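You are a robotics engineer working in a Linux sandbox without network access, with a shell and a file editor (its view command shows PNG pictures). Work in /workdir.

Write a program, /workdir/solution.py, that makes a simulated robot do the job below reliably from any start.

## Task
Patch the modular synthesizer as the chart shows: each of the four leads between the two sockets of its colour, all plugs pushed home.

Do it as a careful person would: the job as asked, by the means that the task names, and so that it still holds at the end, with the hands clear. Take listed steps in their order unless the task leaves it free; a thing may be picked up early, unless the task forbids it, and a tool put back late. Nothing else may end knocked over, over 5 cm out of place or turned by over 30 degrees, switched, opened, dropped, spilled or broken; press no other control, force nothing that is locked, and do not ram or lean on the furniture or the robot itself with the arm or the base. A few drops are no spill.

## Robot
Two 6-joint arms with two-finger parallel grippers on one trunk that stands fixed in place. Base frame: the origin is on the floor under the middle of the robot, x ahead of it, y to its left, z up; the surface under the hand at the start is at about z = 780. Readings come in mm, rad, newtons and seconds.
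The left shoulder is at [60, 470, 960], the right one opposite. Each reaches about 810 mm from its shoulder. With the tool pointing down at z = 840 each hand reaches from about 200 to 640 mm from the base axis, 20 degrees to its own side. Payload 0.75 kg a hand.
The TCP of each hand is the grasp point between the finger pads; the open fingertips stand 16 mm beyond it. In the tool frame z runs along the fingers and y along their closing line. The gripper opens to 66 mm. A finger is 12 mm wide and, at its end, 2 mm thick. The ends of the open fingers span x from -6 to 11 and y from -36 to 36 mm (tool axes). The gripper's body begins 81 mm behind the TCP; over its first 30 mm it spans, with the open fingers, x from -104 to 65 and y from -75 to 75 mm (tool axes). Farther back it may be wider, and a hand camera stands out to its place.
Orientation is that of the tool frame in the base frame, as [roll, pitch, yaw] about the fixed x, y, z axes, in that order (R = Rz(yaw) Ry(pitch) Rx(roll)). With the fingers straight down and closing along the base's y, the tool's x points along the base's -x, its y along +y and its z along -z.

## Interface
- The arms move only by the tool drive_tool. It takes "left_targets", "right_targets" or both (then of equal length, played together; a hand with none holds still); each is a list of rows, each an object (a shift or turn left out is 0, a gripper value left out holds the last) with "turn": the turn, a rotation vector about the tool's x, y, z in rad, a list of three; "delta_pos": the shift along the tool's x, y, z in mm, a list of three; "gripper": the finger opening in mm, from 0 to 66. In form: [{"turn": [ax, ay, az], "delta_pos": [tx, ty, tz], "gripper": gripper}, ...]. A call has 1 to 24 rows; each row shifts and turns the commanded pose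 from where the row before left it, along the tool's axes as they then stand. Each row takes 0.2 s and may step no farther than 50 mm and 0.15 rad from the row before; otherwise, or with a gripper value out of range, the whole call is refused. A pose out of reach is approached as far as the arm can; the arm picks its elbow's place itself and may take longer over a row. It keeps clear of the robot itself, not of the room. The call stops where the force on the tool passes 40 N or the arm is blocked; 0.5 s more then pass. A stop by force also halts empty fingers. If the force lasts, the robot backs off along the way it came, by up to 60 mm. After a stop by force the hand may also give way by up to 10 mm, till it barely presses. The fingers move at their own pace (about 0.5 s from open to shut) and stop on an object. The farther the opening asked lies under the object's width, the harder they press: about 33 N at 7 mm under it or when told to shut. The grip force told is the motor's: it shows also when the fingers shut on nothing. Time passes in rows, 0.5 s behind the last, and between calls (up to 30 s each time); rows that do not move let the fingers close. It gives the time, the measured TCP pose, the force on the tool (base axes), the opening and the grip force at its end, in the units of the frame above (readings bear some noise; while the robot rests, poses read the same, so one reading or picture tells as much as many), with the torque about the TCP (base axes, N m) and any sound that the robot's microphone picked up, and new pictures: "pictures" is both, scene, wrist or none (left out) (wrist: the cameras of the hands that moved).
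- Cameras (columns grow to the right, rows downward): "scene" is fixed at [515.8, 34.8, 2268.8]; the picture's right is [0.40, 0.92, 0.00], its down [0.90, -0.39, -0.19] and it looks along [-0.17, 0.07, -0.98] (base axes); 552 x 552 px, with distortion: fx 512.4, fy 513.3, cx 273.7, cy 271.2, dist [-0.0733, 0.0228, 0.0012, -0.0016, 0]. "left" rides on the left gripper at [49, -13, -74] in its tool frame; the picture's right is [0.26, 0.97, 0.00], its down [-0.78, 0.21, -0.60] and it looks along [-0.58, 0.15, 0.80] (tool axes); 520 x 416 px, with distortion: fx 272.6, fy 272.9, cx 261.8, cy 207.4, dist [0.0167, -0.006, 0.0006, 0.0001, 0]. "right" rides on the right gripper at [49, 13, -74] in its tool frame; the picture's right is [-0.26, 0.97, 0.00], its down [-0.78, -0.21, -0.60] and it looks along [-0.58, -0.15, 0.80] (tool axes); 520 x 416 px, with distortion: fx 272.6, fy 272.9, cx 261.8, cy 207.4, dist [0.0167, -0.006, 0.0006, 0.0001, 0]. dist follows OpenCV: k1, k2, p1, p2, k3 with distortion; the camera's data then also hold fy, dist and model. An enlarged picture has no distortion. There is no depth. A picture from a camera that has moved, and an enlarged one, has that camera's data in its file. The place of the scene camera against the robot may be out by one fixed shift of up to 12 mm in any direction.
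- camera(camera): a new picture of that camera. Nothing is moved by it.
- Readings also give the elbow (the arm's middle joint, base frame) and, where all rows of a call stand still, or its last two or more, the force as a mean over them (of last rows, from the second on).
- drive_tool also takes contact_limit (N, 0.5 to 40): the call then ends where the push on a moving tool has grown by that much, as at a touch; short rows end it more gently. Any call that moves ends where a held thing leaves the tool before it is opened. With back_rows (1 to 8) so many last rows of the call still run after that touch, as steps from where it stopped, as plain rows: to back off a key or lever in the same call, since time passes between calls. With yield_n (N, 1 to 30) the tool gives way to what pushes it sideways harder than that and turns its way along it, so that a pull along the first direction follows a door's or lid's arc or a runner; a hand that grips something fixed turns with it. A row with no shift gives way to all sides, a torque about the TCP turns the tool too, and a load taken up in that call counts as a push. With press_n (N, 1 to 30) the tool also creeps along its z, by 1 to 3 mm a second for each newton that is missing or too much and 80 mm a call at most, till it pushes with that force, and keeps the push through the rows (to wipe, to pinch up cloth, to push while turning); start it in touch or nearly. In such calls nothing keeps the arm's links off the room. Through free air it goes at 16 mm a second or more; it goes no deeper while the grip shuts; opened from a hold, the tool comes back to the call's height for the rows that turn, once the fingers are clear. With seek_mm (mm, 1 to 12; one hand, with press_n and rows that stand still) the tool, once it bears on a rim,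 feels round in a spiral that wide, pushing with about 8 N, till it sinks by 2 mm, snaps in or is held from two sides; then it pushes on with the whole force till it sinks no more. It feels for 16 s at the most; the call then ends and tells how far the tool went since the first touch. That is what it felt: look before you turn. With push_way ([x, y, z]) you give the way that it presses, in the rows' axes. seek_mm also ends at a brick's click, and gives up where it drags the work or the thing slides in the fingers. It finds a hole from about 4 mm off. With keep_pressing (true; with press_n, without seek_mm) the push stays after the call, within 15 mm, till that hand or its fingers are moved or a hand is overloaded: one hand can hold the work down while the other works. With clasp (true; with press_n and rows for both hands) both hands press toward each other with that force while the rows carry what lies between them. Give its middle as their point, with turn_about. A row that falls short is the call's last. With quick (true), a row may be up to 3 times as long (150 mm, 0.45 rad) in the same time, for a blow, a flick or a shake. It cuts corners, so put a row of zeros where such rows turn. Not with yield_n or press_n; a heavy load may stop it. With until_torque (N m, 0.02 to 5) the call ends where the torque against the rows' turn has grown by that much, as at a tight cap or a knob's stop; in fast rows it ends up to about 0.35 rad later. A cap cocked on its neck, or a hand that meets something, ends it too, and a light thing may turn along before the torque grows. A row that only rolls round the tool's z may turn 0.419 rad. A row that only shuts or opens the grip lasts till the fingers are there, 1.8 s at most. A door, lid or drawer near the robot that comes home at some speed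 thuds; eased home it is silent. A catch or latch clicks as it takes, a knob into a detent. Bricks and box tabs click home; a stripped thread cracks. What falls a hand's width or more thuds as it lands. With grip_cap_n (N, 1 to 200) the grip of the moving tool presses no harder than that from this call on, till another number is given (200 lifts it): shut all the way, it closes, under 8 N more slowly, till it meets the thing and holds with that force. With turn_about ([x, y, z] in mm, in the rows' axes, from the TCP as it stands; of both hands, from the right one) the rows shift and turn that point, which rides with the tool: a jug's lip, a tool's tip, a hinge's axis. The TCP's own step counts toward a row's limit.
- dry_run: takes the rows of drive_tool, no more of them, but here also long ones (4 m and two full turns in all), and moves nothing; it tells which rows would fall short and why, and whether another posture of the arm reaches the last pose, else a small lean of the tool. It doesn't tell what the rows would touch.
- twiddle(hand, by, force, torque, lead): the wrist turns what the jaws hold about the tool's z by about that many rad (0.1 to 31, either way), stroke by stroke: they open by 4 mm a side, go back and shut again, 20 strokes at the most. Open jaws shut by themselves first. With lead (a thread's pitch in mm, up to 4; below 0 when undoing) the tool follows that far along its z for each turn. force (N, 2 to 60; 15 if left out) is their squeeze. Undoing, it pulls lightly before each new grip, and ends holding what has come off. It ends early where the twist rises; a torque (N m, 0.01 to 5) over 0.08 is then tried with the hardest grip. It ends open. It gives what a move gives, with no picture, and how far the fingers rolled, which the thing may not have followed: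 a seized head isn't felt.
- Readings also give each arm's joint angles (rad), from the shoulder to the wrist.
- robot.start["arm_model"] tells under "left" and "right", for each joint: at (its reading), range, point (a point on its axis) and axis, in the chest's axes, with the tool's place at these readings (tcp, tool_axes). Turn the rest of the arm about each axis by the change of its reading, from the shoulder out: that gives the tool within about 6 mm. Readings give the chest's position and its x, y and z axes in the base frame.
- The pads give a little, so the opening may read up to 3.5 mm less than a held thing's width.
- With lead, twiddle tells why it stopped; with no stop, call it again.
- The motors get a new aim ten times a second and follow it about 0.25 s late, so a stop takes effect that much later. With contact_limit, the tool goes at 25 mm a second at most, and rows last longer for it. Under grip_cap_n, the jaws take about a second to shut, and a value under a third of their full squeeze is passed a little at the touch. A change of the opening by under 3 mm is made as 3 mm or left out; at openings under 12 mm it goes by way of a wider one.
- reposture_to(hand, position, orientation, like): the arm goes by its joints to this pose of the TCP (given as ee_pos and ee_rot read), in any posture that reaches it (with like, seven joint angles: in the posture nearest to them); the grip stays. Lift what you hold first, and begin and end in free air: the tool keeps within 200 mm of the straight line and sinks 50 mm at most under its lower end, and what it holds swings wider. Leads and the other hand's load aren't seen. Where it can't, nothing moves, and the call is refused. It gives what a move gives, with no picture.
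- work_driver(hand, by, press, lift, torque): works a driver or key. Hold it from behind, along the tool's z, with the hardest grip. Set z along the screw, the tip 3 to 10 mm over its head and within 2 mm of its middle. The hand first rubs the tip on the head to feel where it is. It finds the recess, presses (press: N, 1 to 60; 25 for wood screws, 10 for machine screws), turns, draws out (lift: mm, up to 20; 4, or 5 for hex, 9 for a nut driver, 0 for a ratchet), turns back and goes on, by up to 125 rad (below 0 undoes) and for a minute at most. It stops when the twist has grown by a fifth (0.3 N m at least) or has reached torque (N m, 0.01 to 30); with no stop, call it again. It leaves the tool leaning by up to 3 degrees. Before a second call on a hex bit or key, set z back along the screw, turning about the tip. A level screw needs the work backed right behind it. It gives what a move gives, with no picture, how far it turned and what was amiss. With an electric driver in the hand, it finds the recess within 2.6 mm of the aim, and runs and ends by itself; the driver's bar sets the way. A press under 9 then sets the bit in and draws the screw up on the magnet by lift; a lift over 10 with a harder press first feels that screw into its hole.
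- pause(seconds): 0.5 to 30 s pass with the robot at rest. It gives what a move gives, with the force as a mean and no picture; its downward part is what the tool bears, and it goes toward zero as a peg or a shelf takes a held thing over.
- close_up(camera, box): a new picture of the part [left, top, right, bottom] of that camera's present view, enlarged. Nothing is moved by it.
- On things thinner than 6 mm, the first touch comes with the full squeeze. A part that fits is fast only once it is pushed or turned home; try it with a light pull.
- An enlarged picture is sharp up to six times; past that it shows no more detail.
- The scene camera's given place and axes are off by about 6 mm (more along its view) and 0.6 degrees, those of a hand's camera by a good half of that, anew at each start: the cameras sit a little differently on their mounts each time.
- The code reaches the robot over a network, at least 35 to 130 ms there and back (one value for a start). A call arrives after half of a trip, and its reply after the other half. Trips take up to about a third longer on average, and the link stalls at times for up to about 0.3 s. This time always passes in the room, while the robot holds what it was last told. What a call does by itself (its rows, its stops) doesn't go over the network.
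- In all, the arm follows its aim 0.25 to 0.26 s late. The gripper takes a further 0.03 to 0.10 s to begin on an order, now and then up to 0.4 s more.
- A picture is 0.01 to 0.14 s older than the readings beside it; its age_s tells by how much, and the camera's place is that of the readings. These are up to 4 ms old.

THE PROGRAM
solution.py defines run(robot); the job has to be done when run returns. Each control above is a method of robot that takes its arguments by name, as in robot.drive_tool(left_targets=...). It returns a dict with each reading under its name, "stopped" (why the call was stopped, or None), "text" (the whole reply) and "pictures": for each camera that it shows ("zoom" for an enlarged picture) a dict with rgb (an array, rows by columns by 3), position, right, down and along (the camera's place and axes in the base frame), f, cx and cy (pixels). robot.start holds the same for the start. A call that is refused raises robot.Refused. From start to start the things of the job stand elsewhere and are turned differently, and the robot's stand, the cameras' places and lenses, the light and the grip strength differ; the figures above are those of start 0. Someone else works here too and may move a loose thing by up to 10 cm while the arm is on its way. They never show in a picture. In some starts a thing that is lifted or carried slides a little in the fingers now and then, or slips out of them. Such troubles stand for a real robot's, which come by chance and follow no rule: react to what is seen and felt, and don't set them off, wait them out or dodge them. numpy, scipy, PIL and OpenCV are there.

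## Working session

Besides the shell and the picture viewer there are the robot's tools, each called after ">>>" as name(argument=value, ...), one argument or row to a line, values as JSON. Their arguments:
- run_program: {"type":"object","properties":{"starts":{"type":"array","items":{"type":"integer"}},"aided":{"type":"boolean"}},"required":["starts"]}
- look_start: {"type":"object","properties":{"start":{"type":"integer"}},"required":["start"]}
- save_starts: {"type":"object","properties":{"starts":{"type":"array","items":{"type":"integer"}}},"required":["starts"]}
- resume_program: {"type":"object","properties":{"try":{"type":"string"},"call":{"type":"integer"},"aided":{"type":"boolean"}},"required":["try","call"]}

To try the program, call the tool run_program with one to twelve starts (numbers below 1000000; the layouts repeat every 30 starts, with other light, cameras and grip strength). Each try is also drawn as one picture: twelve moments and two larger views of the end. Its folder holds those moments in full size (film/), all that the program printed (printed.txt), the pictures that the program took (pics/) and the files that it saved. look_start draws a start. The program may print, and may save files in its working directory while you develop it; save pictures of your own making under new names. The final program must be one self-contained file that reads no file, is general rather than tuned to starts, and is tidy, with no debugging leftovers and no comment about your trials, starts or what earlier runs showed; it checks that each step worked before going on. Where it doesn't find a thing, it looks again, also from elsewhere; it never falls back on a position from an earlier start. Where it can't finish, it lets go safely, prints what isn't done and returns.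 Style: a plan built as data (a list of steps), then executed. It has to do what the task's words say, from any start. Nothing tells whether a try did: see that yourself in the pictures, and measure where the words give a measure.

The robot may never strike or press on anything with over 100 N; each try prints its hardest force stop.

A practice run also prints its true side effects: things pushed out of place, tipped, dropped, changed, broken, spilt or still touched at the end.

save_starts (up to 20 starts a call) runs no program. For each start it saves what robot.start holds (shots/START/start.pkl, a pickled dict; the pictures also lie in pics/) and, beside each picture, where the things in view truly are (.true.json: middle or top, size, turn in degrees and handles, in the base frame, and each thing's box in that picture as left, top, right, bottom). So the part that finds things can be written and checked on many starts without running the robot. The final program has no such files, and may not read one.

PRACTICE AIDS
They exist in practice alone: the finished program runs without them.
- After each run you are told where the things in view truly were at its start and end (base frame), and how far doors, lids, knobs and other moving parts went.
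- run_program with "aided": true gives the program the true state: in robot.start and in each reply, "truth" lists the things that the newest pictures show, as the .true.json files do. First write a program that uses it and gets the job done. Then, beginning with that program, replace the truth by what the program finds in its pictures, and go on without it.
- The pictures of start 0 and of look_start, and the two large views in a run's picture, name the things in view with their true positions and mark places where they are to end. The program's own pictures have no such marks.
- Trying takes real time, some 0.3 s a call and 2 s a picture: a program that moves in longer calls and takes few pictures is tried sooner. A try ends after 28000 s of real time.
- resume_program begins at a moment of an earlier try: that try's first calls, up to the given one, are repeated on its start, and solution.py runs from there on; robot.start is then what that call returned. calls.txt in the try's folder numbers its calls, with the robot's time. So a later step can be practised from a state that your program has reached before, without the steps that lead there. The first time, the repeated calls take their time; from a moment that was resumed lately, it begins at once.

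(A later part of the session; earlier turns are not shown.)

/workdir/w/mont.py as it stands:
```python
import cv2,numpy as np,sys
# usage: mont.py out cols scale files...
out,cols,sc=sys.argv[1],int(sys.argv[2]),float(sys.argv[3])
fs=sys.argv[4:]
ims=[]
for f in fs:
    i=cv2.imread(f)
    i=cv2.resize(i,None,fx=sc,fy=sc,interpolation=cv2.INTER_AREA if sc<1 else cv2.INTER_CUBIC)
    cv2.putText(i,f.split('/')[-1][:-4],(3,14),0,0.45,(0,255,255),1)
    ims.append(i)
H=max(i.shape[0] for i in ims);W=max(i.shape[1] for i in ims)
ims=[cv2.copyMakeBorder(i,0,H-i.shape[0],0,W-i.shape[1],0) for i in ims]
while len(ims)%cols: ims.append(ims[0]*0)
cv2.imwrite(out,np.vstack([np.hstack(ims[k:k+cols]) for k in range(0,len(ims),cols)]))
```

```bash
cd /workdir; grep -vE "locate|edge|feel" runs/027_start0/log.txt | sed 's/  */ /g' | cut -c1-235; python w/mont.py w/m0.png 4 0.75 $(ls -tr runs/027_start0/after*.png)
```

```text
[[-3.05 -1.82 0.03 -3.05 -1.83 -3.05]
 [ 3.05 1.22 3.11 3.05 2.2 3.05]]
STEP yellow output in
 fit 1 yellow uvz [269.31 -87.29 -43.99] way [-0.96 0.28 0.01] moved [-0.03 -0.94 0.16] 5.3 deg [65 68 71]
 fit 2 yellow uvz [ 256.73 -129.44 -44.03] way [-0.96 0.29 0.01] moved [ 0.16 -0.69 1.08] 8.5 deg [67 67 71]
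 grasp of 25 cost 4.0 twist -10 right plug [True, False] held [-0.79 0. 0.62] [ 4.67 0. 16.36] appr [-0.17 0.05 -0.98] pick [ 0.39 0.27 2.48 1.43 0.65 -2.29] room 1.0 ins az -36 [ 1.27 0.77 1.24 -0.88 1.54 -1.07]
 fit 3 yellow uvz [269.63 -86.76 -44.85] way [-0.96 0.28 0.01] moved [ 0.55 -0.3 -0.85] 0.1 deg [66 66 36 68]
 took [ 4.95 0. 17.25] [-0.79 -0. 0.61] planned [ 4.67 0. 16.36] open 9.2
TROUBLE the other hand has no view of the socket ['insert', 'watch']
STEP yellow output in
 fit 4 yellow uvz [ 249.49 -118.57 -44.12] way [-0.94 0.35 0.01] moved [0.56 0.96 1.38] 0.7 deg [66 69 71]
 fit 5 yellow uvz [270.89 -84.94 -41.53] way [-0.98 0.01 -0.22] moved [ 0.21 -0.43 0.04] 2.4 deg [66 69 68]
 grasp of 200 cost 0.9 twist -13 right plug [False, True] held [-0.71 0. 0.71] [ 3.1 0. 13.7] appr [-0.16 -0.22 -0.96] pick [ 0.41 0.3 2.33 0.98 0.72 -2.03] room 1.5 ins az -48 [ 1.21 0.84 1.05 -0.72 1.67 -1.06]
 fit 6 yellow uvz [270.93 -84.47 -41.8 ] way [-0.98 0.01 -0.21] moved [ 0.47 -0.02 -0.27] 0.2 deg [65 35 43 64]
 took [ 3.24 0. 13.1 ] [-0.71 -0. 0.71] planned [ 3.1 0. 13.7] open 9.4
TROUBLE the other hand has no view of the socket ['insert', 'watch']
STEP yellow filter out
 fit 7 yellow uvz [ 233.13 -126.02 -44.17] way [-0.95 0.31 0.01] moved [ 0.03 -0.3 1.28] 3.0 deg [69 66 71]
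 fit 8 yellow uvz [272.97 -81.15 -43.29] way [-0.99 -0.13 -0.1 ] moved [-0.03 0.04 -0.56] 0.8 deg [65 71 66]
 grasp of 200 cost 1.6 twist -20 right plug [False, True] held [0.71 0. 0.71] [ 2.4 0. 13.7] appr [ 0.02 -0.09 -1. ] pick [0.33 0.34 2.37 1.17 0.75 0.61] room 1.5 ins az -12 [ 1.33 0.77 1.16 -0.86 1.3 1.76]
 fit 9 yellow uvz [273.31 -80.81 -44.02] way [-0.99 -0.12 -0.11] moved [ 0.35 -0.31 -0.73] 0.7 deg [46 35 38 71]
 took [ 2.26 0. 12.7 ] [0.71 0. 0.71] planned [ 2.4 0. 13.7] open 9.2
 fit 10 yellow uvz [ 15.13 -26.19 46.39] way [ 0.03 -0.03 -1. ] moved [-0.51 0.2 2.33] 2.5 deg [30 15]
 held [ 0.98 0.08 10.67] [ 0.73 -0.03 0.68]
 fit 11 yellow uvz [ 15.49 -25.35 37.62] way [ 0. -0.02 -1. ] moved [-0.09 -0. -0.22] 0.9 deg [35 15]
 held [ 1.2 0.05 10.76] [ 0.73 -0.05 0.68]
TROUBLE the pin does not find the socket ['insert']
STEP yellow filter out
 fit 12 yellow uvz [ 214.36 -136.11 -45.67] way [-0.96 0.28 0. ] moved [ 0.1 -0.87 0.94] 8.9 deg [69 68 71]
 NO GRASP
TROUBLE the yellow plug lies awkwardly []
STEP red filter in
 fit 13 red uvz [-242.97 -65.43 -43.98] way [0.9 0.43 0.02] moved [-0.01 0.26 0.02] 8.2 deg [56 65 64]
 fit 14 red uvz [-261.8 -25.89 -44.05] way [0.9 0.43 0.01] moved [ 0.33 -0.21 -0.05] 5.4 deg [69 69 68]
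 grasp of 45 cost 3.3 twist 3 left plug [False, True] held [-0.71 0. 0.71] [ 4.52 0. 15.12] appr [-0.15 -0.09 -0.98] pick [ 0.16 0.3 2.6 1.83 0.7 -2.52] room 0.8 ins az 36 [ 1.26 0.83 1.07 -0.73 1.54 -1.07]
 fit 15 red uvz [-261.82 -25.84 -44.3 ] way [0.9 0.43 0.02] moved [ 0.05 0.03 -0.25] 0.4 deg [68 43 68 59]
 took [ 4.59 -0. 14.52] [-0.7 0. 0.71] planned [ 4.52 0. 15.12] open 9.2
 fit 16 red uvz [-14.95 -12.28 42.5 ] way [ 0.01 0.01 -1. ] moved [ 0.12 0.21 -0.83] 1.0 deg [47 13]
 held [ 4.16 -0.1 15.26] [-0.7 0.02 0.72]
 fit 17 red uvz [-13.37 -11.1 37.55] way [-0.01 -0.02 -1. ] moved [-0.23 0.18 -0.06] 1.4 deg [45 15]
 held [ 4.07 -0.38 15.25] [-0.7 -0.01 0.71]
 fit 18 red uvz [-13.97 -12.07 13.52] way [-0. 0.01 -1. ] moved [-0.07 -0.03 0.02] 0.4 deg [70]
HOME? [-0.07 -0.03 0.02] [70.35091295396496]
STEP red oscillator out
 fit 19 red uvz [-143.15 46.14 -52.19] way [-0.16 -0.06 -0.98] moved [ 0.32 -1.98 -0.22] 5.8 deg [24]
 fit 20 red uvz [-151.64 25.31 -43.7 ] way [0.26 0.73 0.64] moved [ 1.54 0.72 -0.07] 4.7 deg [25]
 fit 21 red uvz [-160.03 4.27 -51.48] way [ 0.12 0.33 -0.94] moved [-0.73 0.35 0.11] 2.9 deg [11]
 fit 22 red uvz [-143.15 46.14 -52.19] way [-0.16 -0.06 -0.98] moved [ 0.32 -1.98 -0.22] 5.8 deg [24]
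 fit 23 red uvz [-151.64 25.31 -43.7 ] way [0.26 0.73 0.64] moved [ 1.54 0.72 -0.07] 4.7 deg [25]
 fit 24 red uvz [-160.03 4.27 -51.48] way [ 0.12 0.33 -0.94] moved [-0.73 0.35 0.11] 2.9 deg [11]
 fit 25 red uvz [-132.03 54.29 47.17] way [-0.66 -0.27 0.7 ] moved [ 0.93 -0.86 -0.16] 2.5 deg [16 0]
 fit 26 red uvz [-143.44 32.85 32.08] way [0.27 0.81 0.53] moved [ 1.33 1.13 -1.19] 5.9 deg [23 21]
 fit 27 red uvz [-149.55 10.98 22.31] way [0.48 0.67 0.57] moved [-1.42 -1.44 -0.48] 14.8 deg [17 15]
 fit 28 red uvz [-197.66 -52.11 -31.63] way [-0.52 -0.65 -0.55] moved [-0.27 0.28 -2.63] 11.5 deg [60 18]
 fit 29 red uvz [-144.55 43.38 -42. ] way [-0.07 -0.12 0.99] moved [-1.22 -0.02 0.09] 6.7 deg [13]
 fit 30 red uvz [-150.7 25.82 -44.66] way [0.13 0.22 0.97] moved [ 1.32 0.13 -0.11] 2.8 deg [7]
 fit 31 red uvz [-158.43 9.32 -51.39] way [0.19 0.29 0.94] moved [0.43 1.16 0.08] 6.8 deg [16]
 fit 32 red uvz [-159.21 9.51 -49.67] way [ 0.11 -0.06 0.99] moved [ 3.59 1.31 -0.23] 13.2 deg [26]
 fit 33 red uvz [-160.03 1.15 -43.08] way [0.36 0.49 0.79] moved [-1.54 -0.32 0.13] 3.9 deg [12]
 fit 34 red uvz [-144.55 43.38 -42. ] way [-0.07 -0.12 0.99] moved [-1.22 -0.02 0.09] 6.7 deg [13]
 fit 35 red uvz [-150.7 25.82 -44.66] way [0.13 0.22 0.97] moved [ 1.32 0.13 -0.11] 2.8 deg [7]
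 fit 36 red uvz [-158.43 9.32 -51.39] way [0.19 0.29 0.94] moved [0.43 1.16 0.08] 6.8 deg [16]
 fit 37 red uvz [-159.21 9.51 -49.67] way [ 0.11 -0.06 0.99] moved [ 3.59 1.31 -0.23] 13.2 deg [26]
 fit 38 red uvz [-160.03 1.15 -43.08] way [0.36 0.49 0.79] moved [-1.54 -0.32 0.13] 3.9 deg [12]
 fit 39 red uvz [-144.55 43.38 -42. ] way [-0.07 -0.12 0.99] moved [-1.22 -0.02 0.09] 6.7 deg [13]
 fit 40 red uvz [-150.7 25.82 -44.66] way [0.13 0.22 0.97] moved [ 1.32 0.13 -0.11] 2.8 deg [7]
 fit 41 red uvz [-158.43 9.32 -51.39] way [0.19 0.29 0.94] moved [0.43 1.16 0.08] 6.8 deg [16]
 fit 42 red uvz [-159.21 9.51 -49.67] way [ 0.11 -0.06 0.99] moved [ 3.59 1.31 -0.23] 13.2 deg [26]
 fit 43 red uvz [-160.03 1.15 -43.08] way [0.36 0.49 0.79] moved [-1.54 -0.32 0.13] 3.9 deg [12]
TROUBLE no loose red plug is to be seen ['find_plugs']
STEP red oscillator out
 fit 44 red uvz [-143.99 45.82 -44.59] way [-0.17 -0.33 -0.93] moved [-0.54 -0.18 0.02] 6.1 deg [9]
 fit 45 red uvz [-152.52 24.57 -51.82] way [ 0.07 0.52 -0.85] moved [ 2.9 0.35 -0.23] 9.0 deg [25]
 fit 46 red uvz [-159.27 8.84 -51.82] way [0.16 0.24 0.96] moved [0.9 1.5 0.07] 4.5 deg [26]
 fit 47 red uvz [-143.99 45.82 -44.59] way [-0.17 -0.33 -0.93] moved [-0.54 -0.18 0.02] 6.1 deg [9]
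 fit 48 red uvz [-152.52 24.57 -51.82] way [ 0.07 0.52 -0.85] moved [ 2.9 0.35 -0.23] 9.0 deg [25]
 fit 49 red uvz [-159.27 8.84 -51.82] way [0.16 0.24 0.96] moved [0.9 1.5 0.07] 4.5 deg [26]
 fit 50 red uvz [-143.99 45.82 -44.59] way [-0.17 -0.33 -0.93] moved [-0.54 -0.18 0.02] 6.1 deg [9]
 fit 51 red uvz [-152.52 24.57 -51.82] way [ 0.07 0.52 -0.85] moved [ 2.9 0.35 -0.23] 9.0 deg [25]
 fit 52 red uvz [-159.27 8.84 -51.82] way [0.16 0.24 0.96] moved [0.9 1.5 0.07] 4.5 deg [26]
 fit 53 red uvz [-119.92 54.3 -52.14] way [-0.13 0.1 0.99] moved [ 1.85 -0.18 -0.15] 7.7 deg [26]
 fit 54 red uvz [-150.27 22.97 -51.71] way [ 0.04 -0.26 0.97] moved [-0.84 -1.37 -0.06] 7.7 deg [15]
 fit 55 red uvz [-155.28 16.15 -44.19] way [-0.41 -0.73 -0.54] moved [0.58 1.32 0.08] 3.4 deg [19]
 fit 56 red uvz [-157.91 5.64 -46.89] way [0.21 0.21 0.96] moved [-0.65 0.37 0.11] 5.5 deg [14]
 fit 57 red uvz [-119.92 54.3 -52.14] way [-0.13 0.1 0.99] moved [ 1.85 -0.18 -0.15] 7.7 deg [26]
 fit 58 red uvz [-150.27 22.97 -51.71] way [ 0.04 -0.26 0.97] moved [-0.84 -1.37 -0.06] 7.7 deg [15]
 fit 59 red uvz [-155.28 16.15 -44.19] way [-0.41 -0.73 -0.54] moved [0.58 1.32 0.08] 3.4 deg [19]
 fit 60 red uvz [-157.91 5.64 -46.89] way [0.21 0.21 0.96] moved [-0.65 0.37 0.11] 5.5 deg [14]
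 fit 61 red uvz [-119.92 54.3 -52.14] way [-0.13 0.1 0.99] moved [ 1.85 -0.18 -0.15] 7.7 deg [26]
 fit 62 red uvz [-150.27 22.97 -51.71] way [ 0.04 -0.26 0.97] moved [-0.84 -1.37 -0.06] 7.7 deg [15]
 fit 63 red uvz [-155.28 16.15 -44.19] way [-0.41 -0.73 -0.54] moved [0.58 1.32 0.08] 3.4 deg [19]
 fit 64 red uvz [-157.91 5.64 -46.89] way [0.21 0.21 0.96] moved [-0.65 0.37 0.11] 5.5 deg [14]
TROUBLE no loose red plug is to be seen ['find_plugs']
STEP green wobble sine
 fit 65 green uvz [-229.92 31.54 -43.58] way [ 1. -0.05 0. ] moved [ 0.12 -0.79 0.42] 8.8 deg [65 67 70]
 fit 66 green uvz [-227.93 75.52 -43.73] way [ 1. -0.05 0.01] moved [ 0.06 -0.3 0.27] 8.3 deg [69 68 70]
 grasp of 180 cost 2.7 twist -104 left plug [True, False] held [-0.79 0. 0.62] [ 3.74 0. 15.18] appr [ 0. -0. -1.] pick [ 0.24 0.4 2.18 1.13 0.71 -2.2 ] room 2.2 ins az -120 [0.41 0.44 1.87 1. 1.2 0.95]
 fit 67 green uvz [-230. 32.14 -43.75] way [ 1. -0.04 -0. ] moved [ 0.59 0.11 -0.17] 0.3 deg [65 45 35 66]
 took [ 3.89 -0. 15.42] [-0.79 0. 0.62] planned [ 3.74 0. 15.18] open 9.2
 fit 68 green uvz [-130.59 -14.68 41.33] way [ 0.01 -0. -1. ] moved [ 0.11 -1.02 -0.15] 0.9 deg [52 13]
 held [ 4.28 -0.61 16.16] [-0.78 -0.01 0.62]
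 fit 69 green uvz [-131.53 -11.66 36.25] way [-0. -0. -1.] moved [-0.42 0.02 0.17] 0.7 deg [56 13]
 held [ 4.54 -0.24 16.21] [-0.78 -0. 0.62]
 fit 70 green uvz [-131.97 -12.04 13.47] way [-0. 0. -1.] moved [-0.04 -0.03 -0.03] 0.3 deg [56]
HOME? [-0.04 -0.03 -0.03] [56.308043003288454]
STEP green filter sweep
 fit 71 green uvz [-147.75 -41.41 -42.7 ] way [-0.14 -0.44 0.89] moved [ 0.45 -0.25 -0.09] 1.4 deg [14]
 fit 72 green uvz [-202.63 35.19 -40.21] way [-0.19 0.94 -0.27] moved [-0.58 -0.06 0.44] 11.7 deg [60 58 67]
 grasp of 44 cost 5.6 twist -94 left plug [True] held [0.71 0. 0.71] [ 0.98 0. 15.12] appr [-0.1 -0.54 -0.83] pick [ 0.76 0.31 2.39 -2.17 0.3 0.31] room 0.8 ins az -24 [ 1.24 0.36 1.92 -1.14 0.6 1.78]
 fit 73 green uvz [-202.8 35.54 -42.3 ] way [-0.2 0.97 -0.17] moved [ 0.34 0.19 -2.09] 5.7 deg [17 57 29 11]
TROUBLE the green plug is no longer where it was ['take']
STEP green filter sweep
 fit 74 green uvz [-148.48 -41.13 -49.31] way [-0.05 -0.27 0.96] moved [-0.78 -0.13 0.09] 4.0 deg [16]
 fit 75 green uvz [-157.47 -52.68 -49.26] way [-0.25 -0.34 -0.9 ] moved [0.54 2. 0.13] 7.9 deg [15]
 fit 76 green uvz [-148.48 -41.13 -49.31] way [-0.05 -0.27 0.96] moved [-0.78 -0.13 0.09] 4.0 deg [16]
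 fit 77 green uvz [-157.47 -52.68 -49.26] way [-0.25 -0.34 -0.9 ] moved [0.54 2. 0.13] 7.9 deg [15]
 fit 78 green uvz [-202.32 51.48 -41.6 ] way [-0.11 0.98 -0.17] moved [ 1.85 0.35 -0.6 ] 4.0 deg [61 61 64]
 NO GRASP
TROUBLE the green plug lies awkwardly []
STEP blue output level
 fit 79 blue uvz [238.52 14.79 -44.7 ] way [-1. -0.07 0. ] moved [-0.07 0.67 -0.7 ] 7.1 deg [66 70 68]
 fit 80 blue uvz [235.66 58.71 -44.46] way [-1. -0.07 0.01] moved [-0.01 0.39 -0.46] 6.6 deg [67 70 67]
 grasp of 200 cost 1.1 twist 9 right plug [True, False] held [-0.71 0. 0.71] [ 4.52 0. 15.12] appr [ 0. 0. -1.] pick [ 0.33 0.53 2.01 1.14 0.86 -2.36] room 1.6 ins az -48 [ 1.24 0.71 1.3 -0.71 1.59 -0.96]
 fit 81 blue uvz [238.51 14.97 -44.71] way [-1. -0.07 -0.01] moved [ 0.18 0.02 -0.01] 0.6 deg [64 35 39 60]
 took [ 4.78 0. 14.09] [-0.71 0. 0.71] planned [ 4.52 0. 15.12] open 9.2
 fit 82 blue uvz [132.62 -39.73 45.07] way [-0.05 -0.03 -1. ] moved [-0.4 0.15 2.12] 3.2 deg [33 15]
 held [ 6.01 0.19 12.32] [-0.74 -0.01 0.67]
 fit 83 blue uvz [132.87 -38.55 37.95] way [-0. -0.02 -1. ] moved [-0.31 -0.11 -0.18] 0.8 deg [32 17]
 held [ 5.8 0.49 12.36] [-0.75 0. 0.66]
TROUBLE the pin does not find the socket ['insert']
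STEP blue output level
 fit 84 blue uvz [212.6 56.8 -44.36] way [-0.99 -0.15 0. ] moved [-0.04 0.75 -0.36] 3.4 deg [67 70 70]
 fit 85 blue uvz [235.25 15.51 -44.05] way [-1. -0.1 -0.01] moved [-0.05 0.94 -0.05] 5.0 deg [66 70 71]
 grasp of 200 cost 1.1 twist 9 right plug [False, True] held [-0.71 0. 0.71] [ 4.52 0. 15.12] appr [ 0. -0.01 -1. ] pick [ 0.34 0.53 1.99 1.11 0.87 -2.33] room 1.5 ins az -48 [ 1.24 0.7 1.3 -0.71 1.59 -0.96]
 fit 86 blue uvz [235.33 15.7 -44.58] way [-1. -0.1 0. ] moved [ 0.19 -0.07 -0.53] 0.7 deg [67 69 40 61]
 took [ 4.91 0. 15.28] [-0.71 -0. 0.71] planned [ 4.52 0. 15.12] open 9.0
TROUBLE the other hand has no view of the socket ['insert', 'watch']
STEP blue envelope out
 fit 87 blue uvz [208.59 54.87 -44.41] way [-0.98 -0.19 -0. ] moved [-0.17 1. -0.41] 2.4 deg [67 70 70]
 fit 88 blue uvz [233.82 14.21 -44.16] way [-0.99 -0.11 -0.01] moved [0.13 0.71 1.34] 4.8 deg [64 70 71]
 grasp of 200 cost 1.7 twist -1 right plug [False, True] held [0.79 0. 0.62] [ 1.76 0. 15.18] appr [ 0. -0.01 -1. ] pick [0.38 0.51 1.98 0.96 0.8 0.96] room 1.6 ins az -36 [ 1.33 0.83 1.11 -0.86 1.63 2.05]
 fit 89 blue uvz [233.91 14.44 -44.3 ] way [-0.99 -0.11 0. ] moved [ 0.24 -0.08 -0.14] 0.8 deg [63 69 39 69]
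 took [ 2.07 -0. 15.05] [ 0.79 -0. 0.62] planned [ 1.76 0. 15.18] open 9.0
 fit 90 blue uvz [ 75.33 -37.02 48.2 ] way [ 0.02 -0. -1. ] moved [ 0.74 -0.6 2.11] 1.1 deg [47 21]
 held [-0.18 -0.05 14.5 ] [ 0.78 -0.02 0.62]
 fit 91 blue uvz [ 73.79 -38.88 34.79] way [ 0.02 -0. -1. ] moved [ 0.16 0.11 -0.28] 0.3 deg [49 24]
 held [ 0. 0.13 14.72] [ 0.78 -0.02 0.63]
 fit 92 blue uvz [ 73.3 -39.79 13.64] way [-0.01 -0.01 -1. ] moved [ 0.23 -0.28 0.14] 0.5 deg [67]
HOME? [ 0.23 -0.28 0.14] [67.2857509585261]
```

View /workdir/w/m0.png

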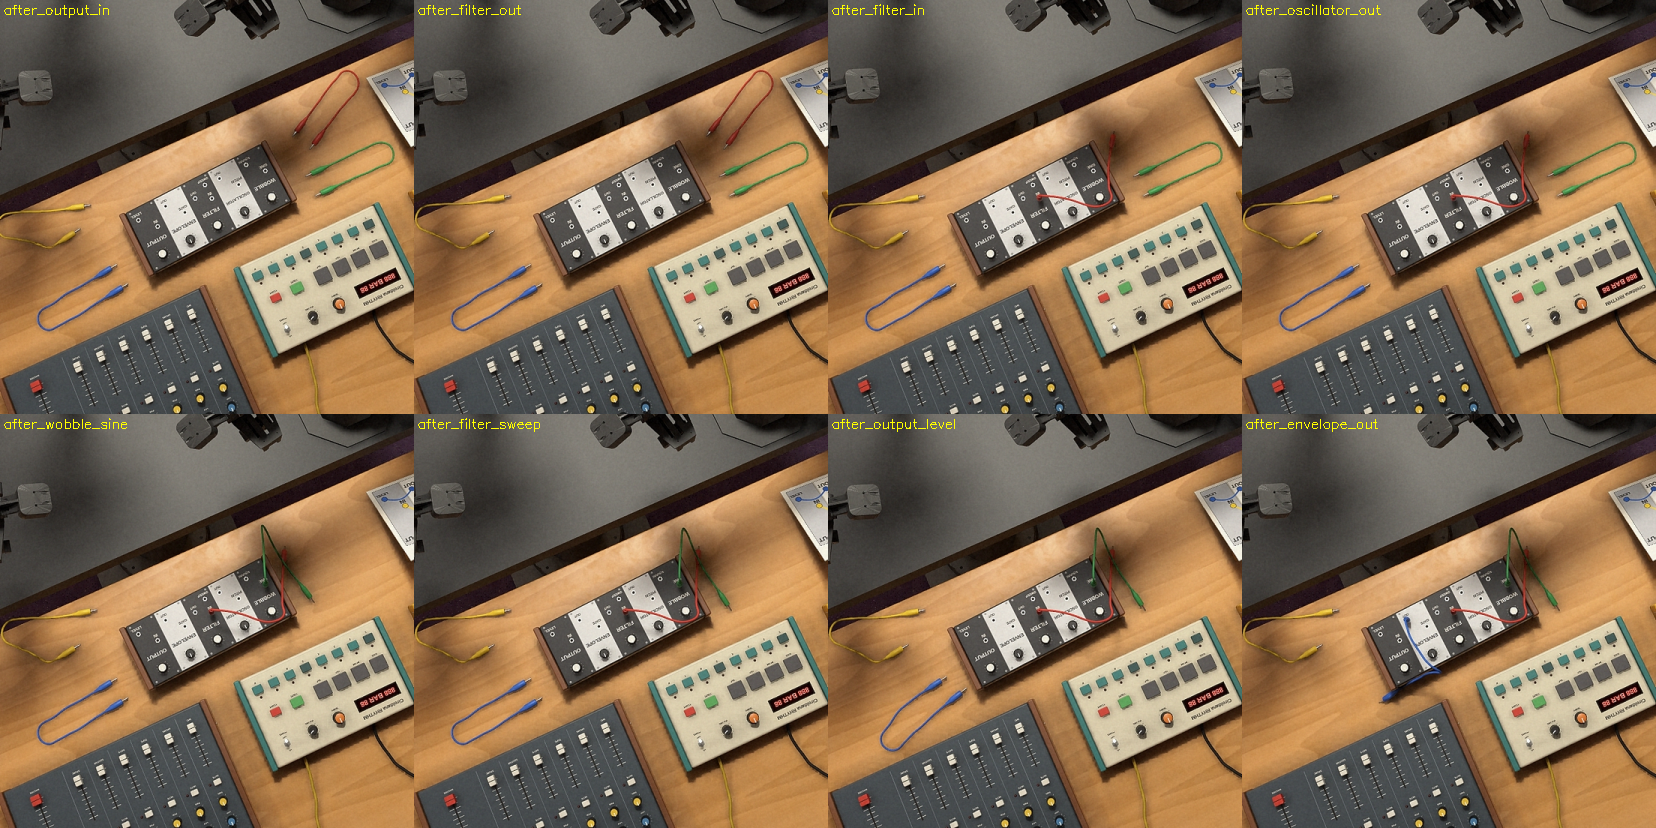

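```bash
cd /workdir; ls; ls src w runs; wc -l src/*.py w/*.py; cat src/a_geom.py src/b_panel.py
```

```text
pics
runs
shots
solution.py
src
start0
w
runs:
002_start1
003_start0
004_start0
005_start0
006_start0
006_start6
006_start9
007_start5
008_start0
009_start0
010_start0
011_start0
012_start0
013_start0
014_start0
015_start0
016_start0
017_start0
018_start0
019_start0
020_start0
021_start0
022_start0
023_start0
023_start5
024_start14
024_start17
024_start2
024_start4
024_start7
024_start9
025_start14
026_start0
027_start0

src:
a_geom.py
b_panel.py
c_hand.py
d_plug.py
e_room.py
f_plan.py
g_job.py

w:
__pycache__
a.png
b.png
ba.py
col.py
dev1.py
dev2.py
dev3.py
dv.py
exp.py
full.py
hooks.py
kin.py
lay.py
lib.py
lib0.py
log.txt
m0.png
m1.png
mk.sh
mont.py
stats.py
t.png
t1.py
t2.py
t3.py
t4.py
t5.py
t6.py
t7.py
t8.py
   181 src/a_geom.py
   130 src/b_panel.py
   245 src/c_hand.py
   145 src/d_plug.py
   119 src/e_room.py
   139 src/f_plan.py
   256 src/g_job.py
    70 w/ba.py
    18 w/col.py
    63 w/dev1.py
   130 w/dev2.py
    32 w/dev3.py
    30 w/dv.py
    32 w/exp.py
    17 w/full.py
    35 w/hooks.py
    15 w/kin.py
    15 w/lay.py
  1282 w/lib.py
    43 w/lib0.py
    14 w/mont.py
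    25 w/stats.py
    19 w/t1.py
    25 w/t2.py
    24 w/t3.py
    22 w/t4.py
    20 w/t5.py
    17 w/t6.py
    17 w/t7.py
    15 w/t8.py
  3195 total
import copy
import functools
import itertools
from collections import namedtuple

import cv2
import numpy as np
from scipy.optimize import least_squares
from scipy.spatial import cKDTree
from scipy.spatial.transform import Rotation

# All lengths are in mm. Poses are 4 x 4 matrices.
UP = np.array([0.0, 0.0, 1.0])


# ---------------------------------------------------------------- geometry

def unit(v):
    v = np.asarray(v, float)
    return v / np.linalg.norm(v, axis=-1, keepdims=True)


def pose(rotation=None, position=(0, 0, 0)):
    T = np.eye(4)
    if rotation is not None:
        T[:3, :3] = rotation
    T[:3, 3] = position
    return T


def spin(vector):
    return cv2.Rodrigues(np.asarray(vector, float))[0]


def spin_of(rotation):
    return Rotation.from_matrix(rotation).as_rotvec()


def inverse(T):
    return pose(T[:3, :3].T, -T[:3, :3].T @ T[:3, 3])


def place(T, points):
    return np.asarray(points, float) @ T[:3, :3].T + T[:3, 3]


def shifted(T, by):
    return pose(T[:3, :3], T[:3, 3] + by)


def nudged(T, step):
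    """T moved by a shift (step[:3]) and a turn about its own origin (step[3:]), in world axes."""
    return pose(spin(step[3:]) @ T[:3, :3], T[:3, 3] + step[:3])


def gap(A, B):
    """The step that takes pose A to pose B."""
    return np.r_[B[:3, 3] - A[:3, 3], spin_of(B[:3, :3] @ A[:3, :3].T)]


def axes(z, x):
    z = unit(z)
    x = unit(np.asarray(x, float) - z * np.dot(x, z))
    return np.stack([x, np.cross(z, x), z], 1)


def heading(angle):
    return np.array([np.cos(angle), np.sin(angle), 0.0])


def slope(azimuth, dip):
    return heading(azimuth) * np.cos(dip) - UP * np.sin(dip)


def bearing(way):
    return np.arctan2(way[1], way[0])


def angle_between(a, b):
    return float(np.arccos(np.clip(np.dot(unit(a), unit(b)), -1, 1)))


class View:
    """A picture, its lens and the pose of its camera."""

    def __init__(self, picture):
        self.rgb = np.ascontiguousarray(picture["rgb"])
        self.focal = np.array([picture["f"], picture.get("fy", picture["f"])], float)
        self.centre = np.array([picture["cx"], picture["cy"]], float)
        self.dist = np.array(picture.get("dist", np.zeros(5)), float)
        self.size = np.array(self.rgb.shape[1::-1])
        self.pose = pose(axes(picture["along"], picture["right"]), picture["position"])
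        # How far things may seem shifted in this view, and how far a fit found them to be.
        self.doubt, self.offset = 1.5, np.zeros(3)

    def project(self, points, camera=None):
        q = place(inverse(self.pose if camera is None else camera), points)
        depth = np.maximum(q[..., 2], 1.0)
        x, y = np.clip(q[..., 0] / depth, -3, 3), np.clip(q[..., 1] / depth, -3, 3)
        k1, k2, p1, p2, _ = self.dist
        r2 = np.minimum(x * x + y * y, 2.0)
        s = 1 + r2 * (k1 + k2 * r2)
        flat = np.stack([x * s + 2 * p1 * x * y + p2 * (r2 + 2 * x * x),
                         y * s + 2 * p2 * x * y + p1 * (r2 + 2 * y * y)], -1)
        return np.where(q[..., 2:] > 1.0, flat * self.focal + self.centre, -1e4)

    def ray(self, pixels):
        matrix = np.array([[self.focal[0], 0, self.centre[0]], [0, self.focal[1], self.centre[1]], [0, 0, 1]])
        flat = cv2.undistortPoints(np.asarray(pixels, float).reshape(-1, 1, 2), matrix, self.dist).reshape(np.shape(pixels))
        return unit(np.insert(flat, 2, 1, axis=-1)) @ self.pose[:3, :3].T

    def holds(self, pixels, margin=0):
        return np.all((pixels >= margin) & (pixels <= self.size - 1 - margin), -1)

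    def sample(self, image, pixels):
        pixels = np.asarray(pixels, np.float32)
        return cv2.remap(image, pixels[..., 0], pixels[..., 1], cv2.INTER_LINEAR, borderMode=cv2.BORDER_REPLICATE)

    def flatten(self, image, frame, us, vs):
        """The image as it lies on the xy plane of a frame, and which part of that is in view."""
        u, v = np.meshgrid(us, vs)
        pixels = self.project(place(frame, np.stack([u, v, 0 * u], -1)))
        return self.sample(image, pixels), self.holds(pixels)

    def search(self, image, face, step, frames, reach):
        """Where a flat face, drawn with pixels of a given size, fits best on the planes of the frames: (score, pose)."""
        us, best = np.arange(-reach, reach, step), (-1, None)
        for frame in frames:
            flat, _ = self.flatten(image, frame, us, us)
            _, score, _, (i, j) = cv2.minMaxLoc(cv2.matchTemplate(flat, face, cv2.TM_CCOEFF_NORMED))
            if score > best[0]:
                middle = np.array([us[i], us[j]]) + step * (np.array(face.shape[::-1]) - 1) / 2
                best = (score, frame @ pose(position=(*middle, 0)))
        return best

    def grey(self):
        return cv2.cvtColor(self.rgb, cv2.COLOR_RGB2GRAY).astype(np.float32)


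class Chain:
    """The kinematics of one arm, from the model that the robot gives."""

    def __init__(self, model, chest):
        self.moving = [j for j, (low, high) in enumerate(model["range"]) if high > low]
        self.axes = unit(np.array(model["axis"])[self.moving] @ chest[:3, :3].T)
        self.points = place(chest, np.array(model["point"])[self.moving])
        self.rest = np.array(model["at"])[self.moving]
        self.limits = np.array(model["range"])[self.moving]
        x, _, z = model["tool_axes"]
        self.tool = chest @ pose(axes(z, x), model["tcp"])
        self.shoulder = self.points[1]
        self.wrist = (self.tool[:3, 3] - self.points[4]) @ self.tool[:3, 2]

    def slack(self, q):
        """How far the joints are from the nearest end of their ranges."""
        return np.minimum(q - self.limits[:, 0], self.limits[:, 1] - q).min()

    def forward(self, q):
        """The tool's pose, the Jacobian and a point on each joint's axis."""
        R, t = np.eye(3), np.zeros(3)
        ways, points = np.empty((6, 3)), np.empty((6, 3))
        for j in range(6):
            ways[j], points[j] = R @ self.axes[j], R @ self.points[j] + t
            R = R @ spin(self.axes[j] * (q[j] - self.rest[j]))
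            t = points[j] - R @ self.points[j]
        T = pose(R, t) @ self.tool
        return T, np.vstack([np.cross(ways, T[:3, 3] - points).T, ways.T]), points

    def solve(self, target, q):
        """The joint angles nearest to q that reach the target, or None."""
        q = np.array(q, float)
        weight = np.array([1, 1, 1, 200, 200, 200.0])
        for _ in range(40):
            T, J, _ = self.forward(q)
            miss = gap(T, target) * weight
            if np.abs(miss).max() < 0.02:
                return q
            J = J * weight[:, None]
            step = np.linalg.solve(J.T @ J + 4 * np.eye(6), J.T @ miss)
            q = np.clip(q + step * min(1, 0.4 / np.abs(step).max()), *self.limits.T)
        return None


# ---------------------------------------------------------------- the synthesizer's panel
# Panel axes: x along the row of modules, y toward the knobs, z up; origin in the middle of its face.

DESK = 780.0
MODULE = 59.0
CASE = np.array([162.0, 67.0])
PANEL_HEIGHT = 50.0
SOCKETS = {
    "wobble sine": (-132, -12), "wobble square": (-104, -40),
    "oscillator pitch": (-73, -12), "oscillator out": (-45, -40),
    "filter in": (-14, -12), "filter sweep": (-14, -42), "filter out": (15, -27),
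    "envelope gate": (45, -12), "envelope out": (73, -40),
    "output in": (104, -12), "output level": (132, -40),
}
KNOBS = [(MODULE * m, 40.0) for m in range(-2, 3)]
SCREWS = [(MODULE * m + u, v) for m in range(-2, 3) for u in (-23, 23) for v in (-58.5, 58.5)]


def facing_robot(height):
    """Level frames over the middle of the desk, for all the ways in which a thing may face the robot."""
    return [pose(spin(UP * angle), (430, 0, height)) for angle in np.radians(np.arange(-150, -29, 3))]


class Panel:
    """Where the panel is, what it looks like, and where a camera that sees it must be."""

    SCALE = 3
    PATCH = 16
    US = np.arange(-180, 180.1, 1 / SCALE)
    VS = np.arange(-95, 95.1, 1 / SCALE)

    def __init__(self):
        self.pose = None
        u, v = np.meshgrid(self.US, self.VS)
        self.face = np.full(u.shape, 70, np.float32)
        self.face[(abs(abs(u) - MODULE) < 29) & (abs(v) < 62)] = 210
        for centres, radius, shade in ((SCREWS, 2.1, 155), (SOCKETS.values(), 4.3, 190),
                                       (SOCKETS.values(), 2.2, 25), (KNOBS, 9.5, 40), (KNOBS[::2], 7.0, 220)):
            for a, b in centres:
                self.face[np.hypot(u - a, v - b) < radius] = shade
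        self.face = cv2.GaussianBlur(self.face, (0, 0), 1.0)
        self.marks = np.array(SCREWS + list(SOCKETS.values()), float)

    def socket(self, name):
        return place(self.pose, [*SOCKETS[name], 0.5])

    def search(self, view):
        """The best fit of the striped face over the desk in a wide picture: (score, pose)."""
        face = cv2.resize(self.face, None, fx=1 / (3 * self.SCALE), fy=1 / (3 * self.SCALE),
                          interpolation=cv2.INTER_AREA)[11:-11, 11:-11]
        return view.search(view.grey(), face, 3, facing_robot(DESK + PANEL_HEIGHT), 600)

    def matches(self, view, grey, reach):
        """Marks of the face, and the places on the panel's plane at which the view shows them."""
        flat, inside = view.flatten(grey, self.pose, self.US, self.VS)
        h, r = self.PATCH, int(reach * self.SCALE)
        found = []
        for mark in self.marks:
            i, j = np.round((mark - (self.US[0], self.VS[0])) * self.SCALE).astype(int)
            if not inside[j - r:j + r + 1, i - r:i + r + 1].any():
                continue
            score = cv2.matchTemplate(flat[j - h - r:j + h + r + 1, i - h - r:i + h + r + 1],
                                      self.face[j - h:j + h + 1, i - h:i + h + 1], cv2.TM_CCOEFF_NORMED)
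            _, top, _, (a, b) = cv2.minMaxLoc(score)
            ci, cj = i + a - r, j + b - r
            if top < 0.6 or not (0 < a < 2 * r and 0 < b < 2 * r) or not inside[cj - h:cj + h + 1, ci - h:ci + h + 1].all():
                continue
            s = score[b - 1:b + 2, a - 1:a + 2].astype(float)
            twist = (s[0, 0] + s[2, 2] - s[0, 2] - s[2, 0]) / 4
            curve = np.array([[s[1, 0] + s[1, 2] - 2 * s[1, 1], twist], [twist, s[0, 1] + s[2, 1] - 2 * s[1, 1]]])
            if np.linalg.eigvalsh(curve).max() > -0.002:
                continue
            fine = -np.linalg.solve(curve, [(s[1, 2] - s[1, 0]) / 2, (s[2, 1] - s[0, 1]) / 2])
            found.append((mark, mark + (np.array([a, b]) - r + np.clip(fine, -1, 1)) / self.SCALE))
        return np.array(found).reshape(-1, 2, 2)

    def locate(self, views, reach=20, doubt=(15, 15, 15, 0.08, 0.08, 0.08)):
        """Corrects the pose of the camera that took these views; returns the number of marks that agree, or 0."""
        guess = views[0].pose
        greys = [view.grey() for view in views]
        step, count = np.zeros(6), 0
        for reach in (reach, min(reach, 5), 2):
            pairs = [self.matches(view, grey, reach) for view, grey in zip(views, greys)]
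            owner = np.concatenate([np.full(len(p), k) for k, p in enumerate(pairs)])
            pairs = np.concatenate(pairs)
            count = 0
            if len(pairs) < 8:
                break
            _, keep = cv2.findHomography(pairs[:, 0], pairs[:, 1], cv2.RANSAC, 0.4 + 0.05 * reach)
            if keep is None or keep.sum() < 8:
                break
            keep = keep.ravel() > 0
            points = place(self.pose, np.pad(pairs[keep], ((0, 0), (0, 0), (0, 1))))
            groups = [(view, points[owner[keep] == k, 0], view.project(points[owner[keep] == k, 1]))
                      for k, view in enumerate(views)]

            def misses(x):
                camera = nudged(guess, x)
                return np.concatenate([(v.project(marks, camera) - seen).ravel() / 0.3 for v, marks, seen in groups]
                                      + [x / doubt])

            fit = least_squares(misses, step, loss="soft_l1", x_scale=doubt)
            step = fit.x
            count = int((np.linalg.norm(fit.fun[:-6].reshape(-1, 2), axis=1) < 3).sum())
            for view in views:
                view.pose = nudged(guess, step)
        if count < 8:
            for view in views:
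                view.pose = guess
            return 0
        return count

    def learn(self, views):
        """Takes the face, lettering included, from located views, and picks marks on it."""
        total, weight = np.zeros_like(self.face), np.zeros_like(self.face)
        for view in views:
            flat, inside = view.flatten(view.grey(), self.pose, self.US, self.VS)
            share = cv2.distanceTransform(inside.astype(np.uint8), cv2.DIST_L2, 3).clip(0, 60)
            total += flat * share
            weight += share
        self.face = np.where(weight > 0, total / np.maximum(weight, 1e-6), self.face).astype(np.float32)
        u, v = np.meshgrid(self.US, self.VS)
        allowed = (abs(u) < 142) & (v > -56) & (v < 18) & (weight > 0)
        for a, b in self.marks:
            allowed &= np.hypot(u - a, v - b) > 7
        corners = cv2.goodFeaturesToTrack(self.face, 120, 0.08, 5 * self.SCALE, mask=allowed.astype(np.uint8),
                                          blockSize=5 * self.SCALE)
        self.marks = np.vstack([self.marks, corners.reshape(-1, 2) / self.SCALE + (self.US[0], self.VS[0])])
```

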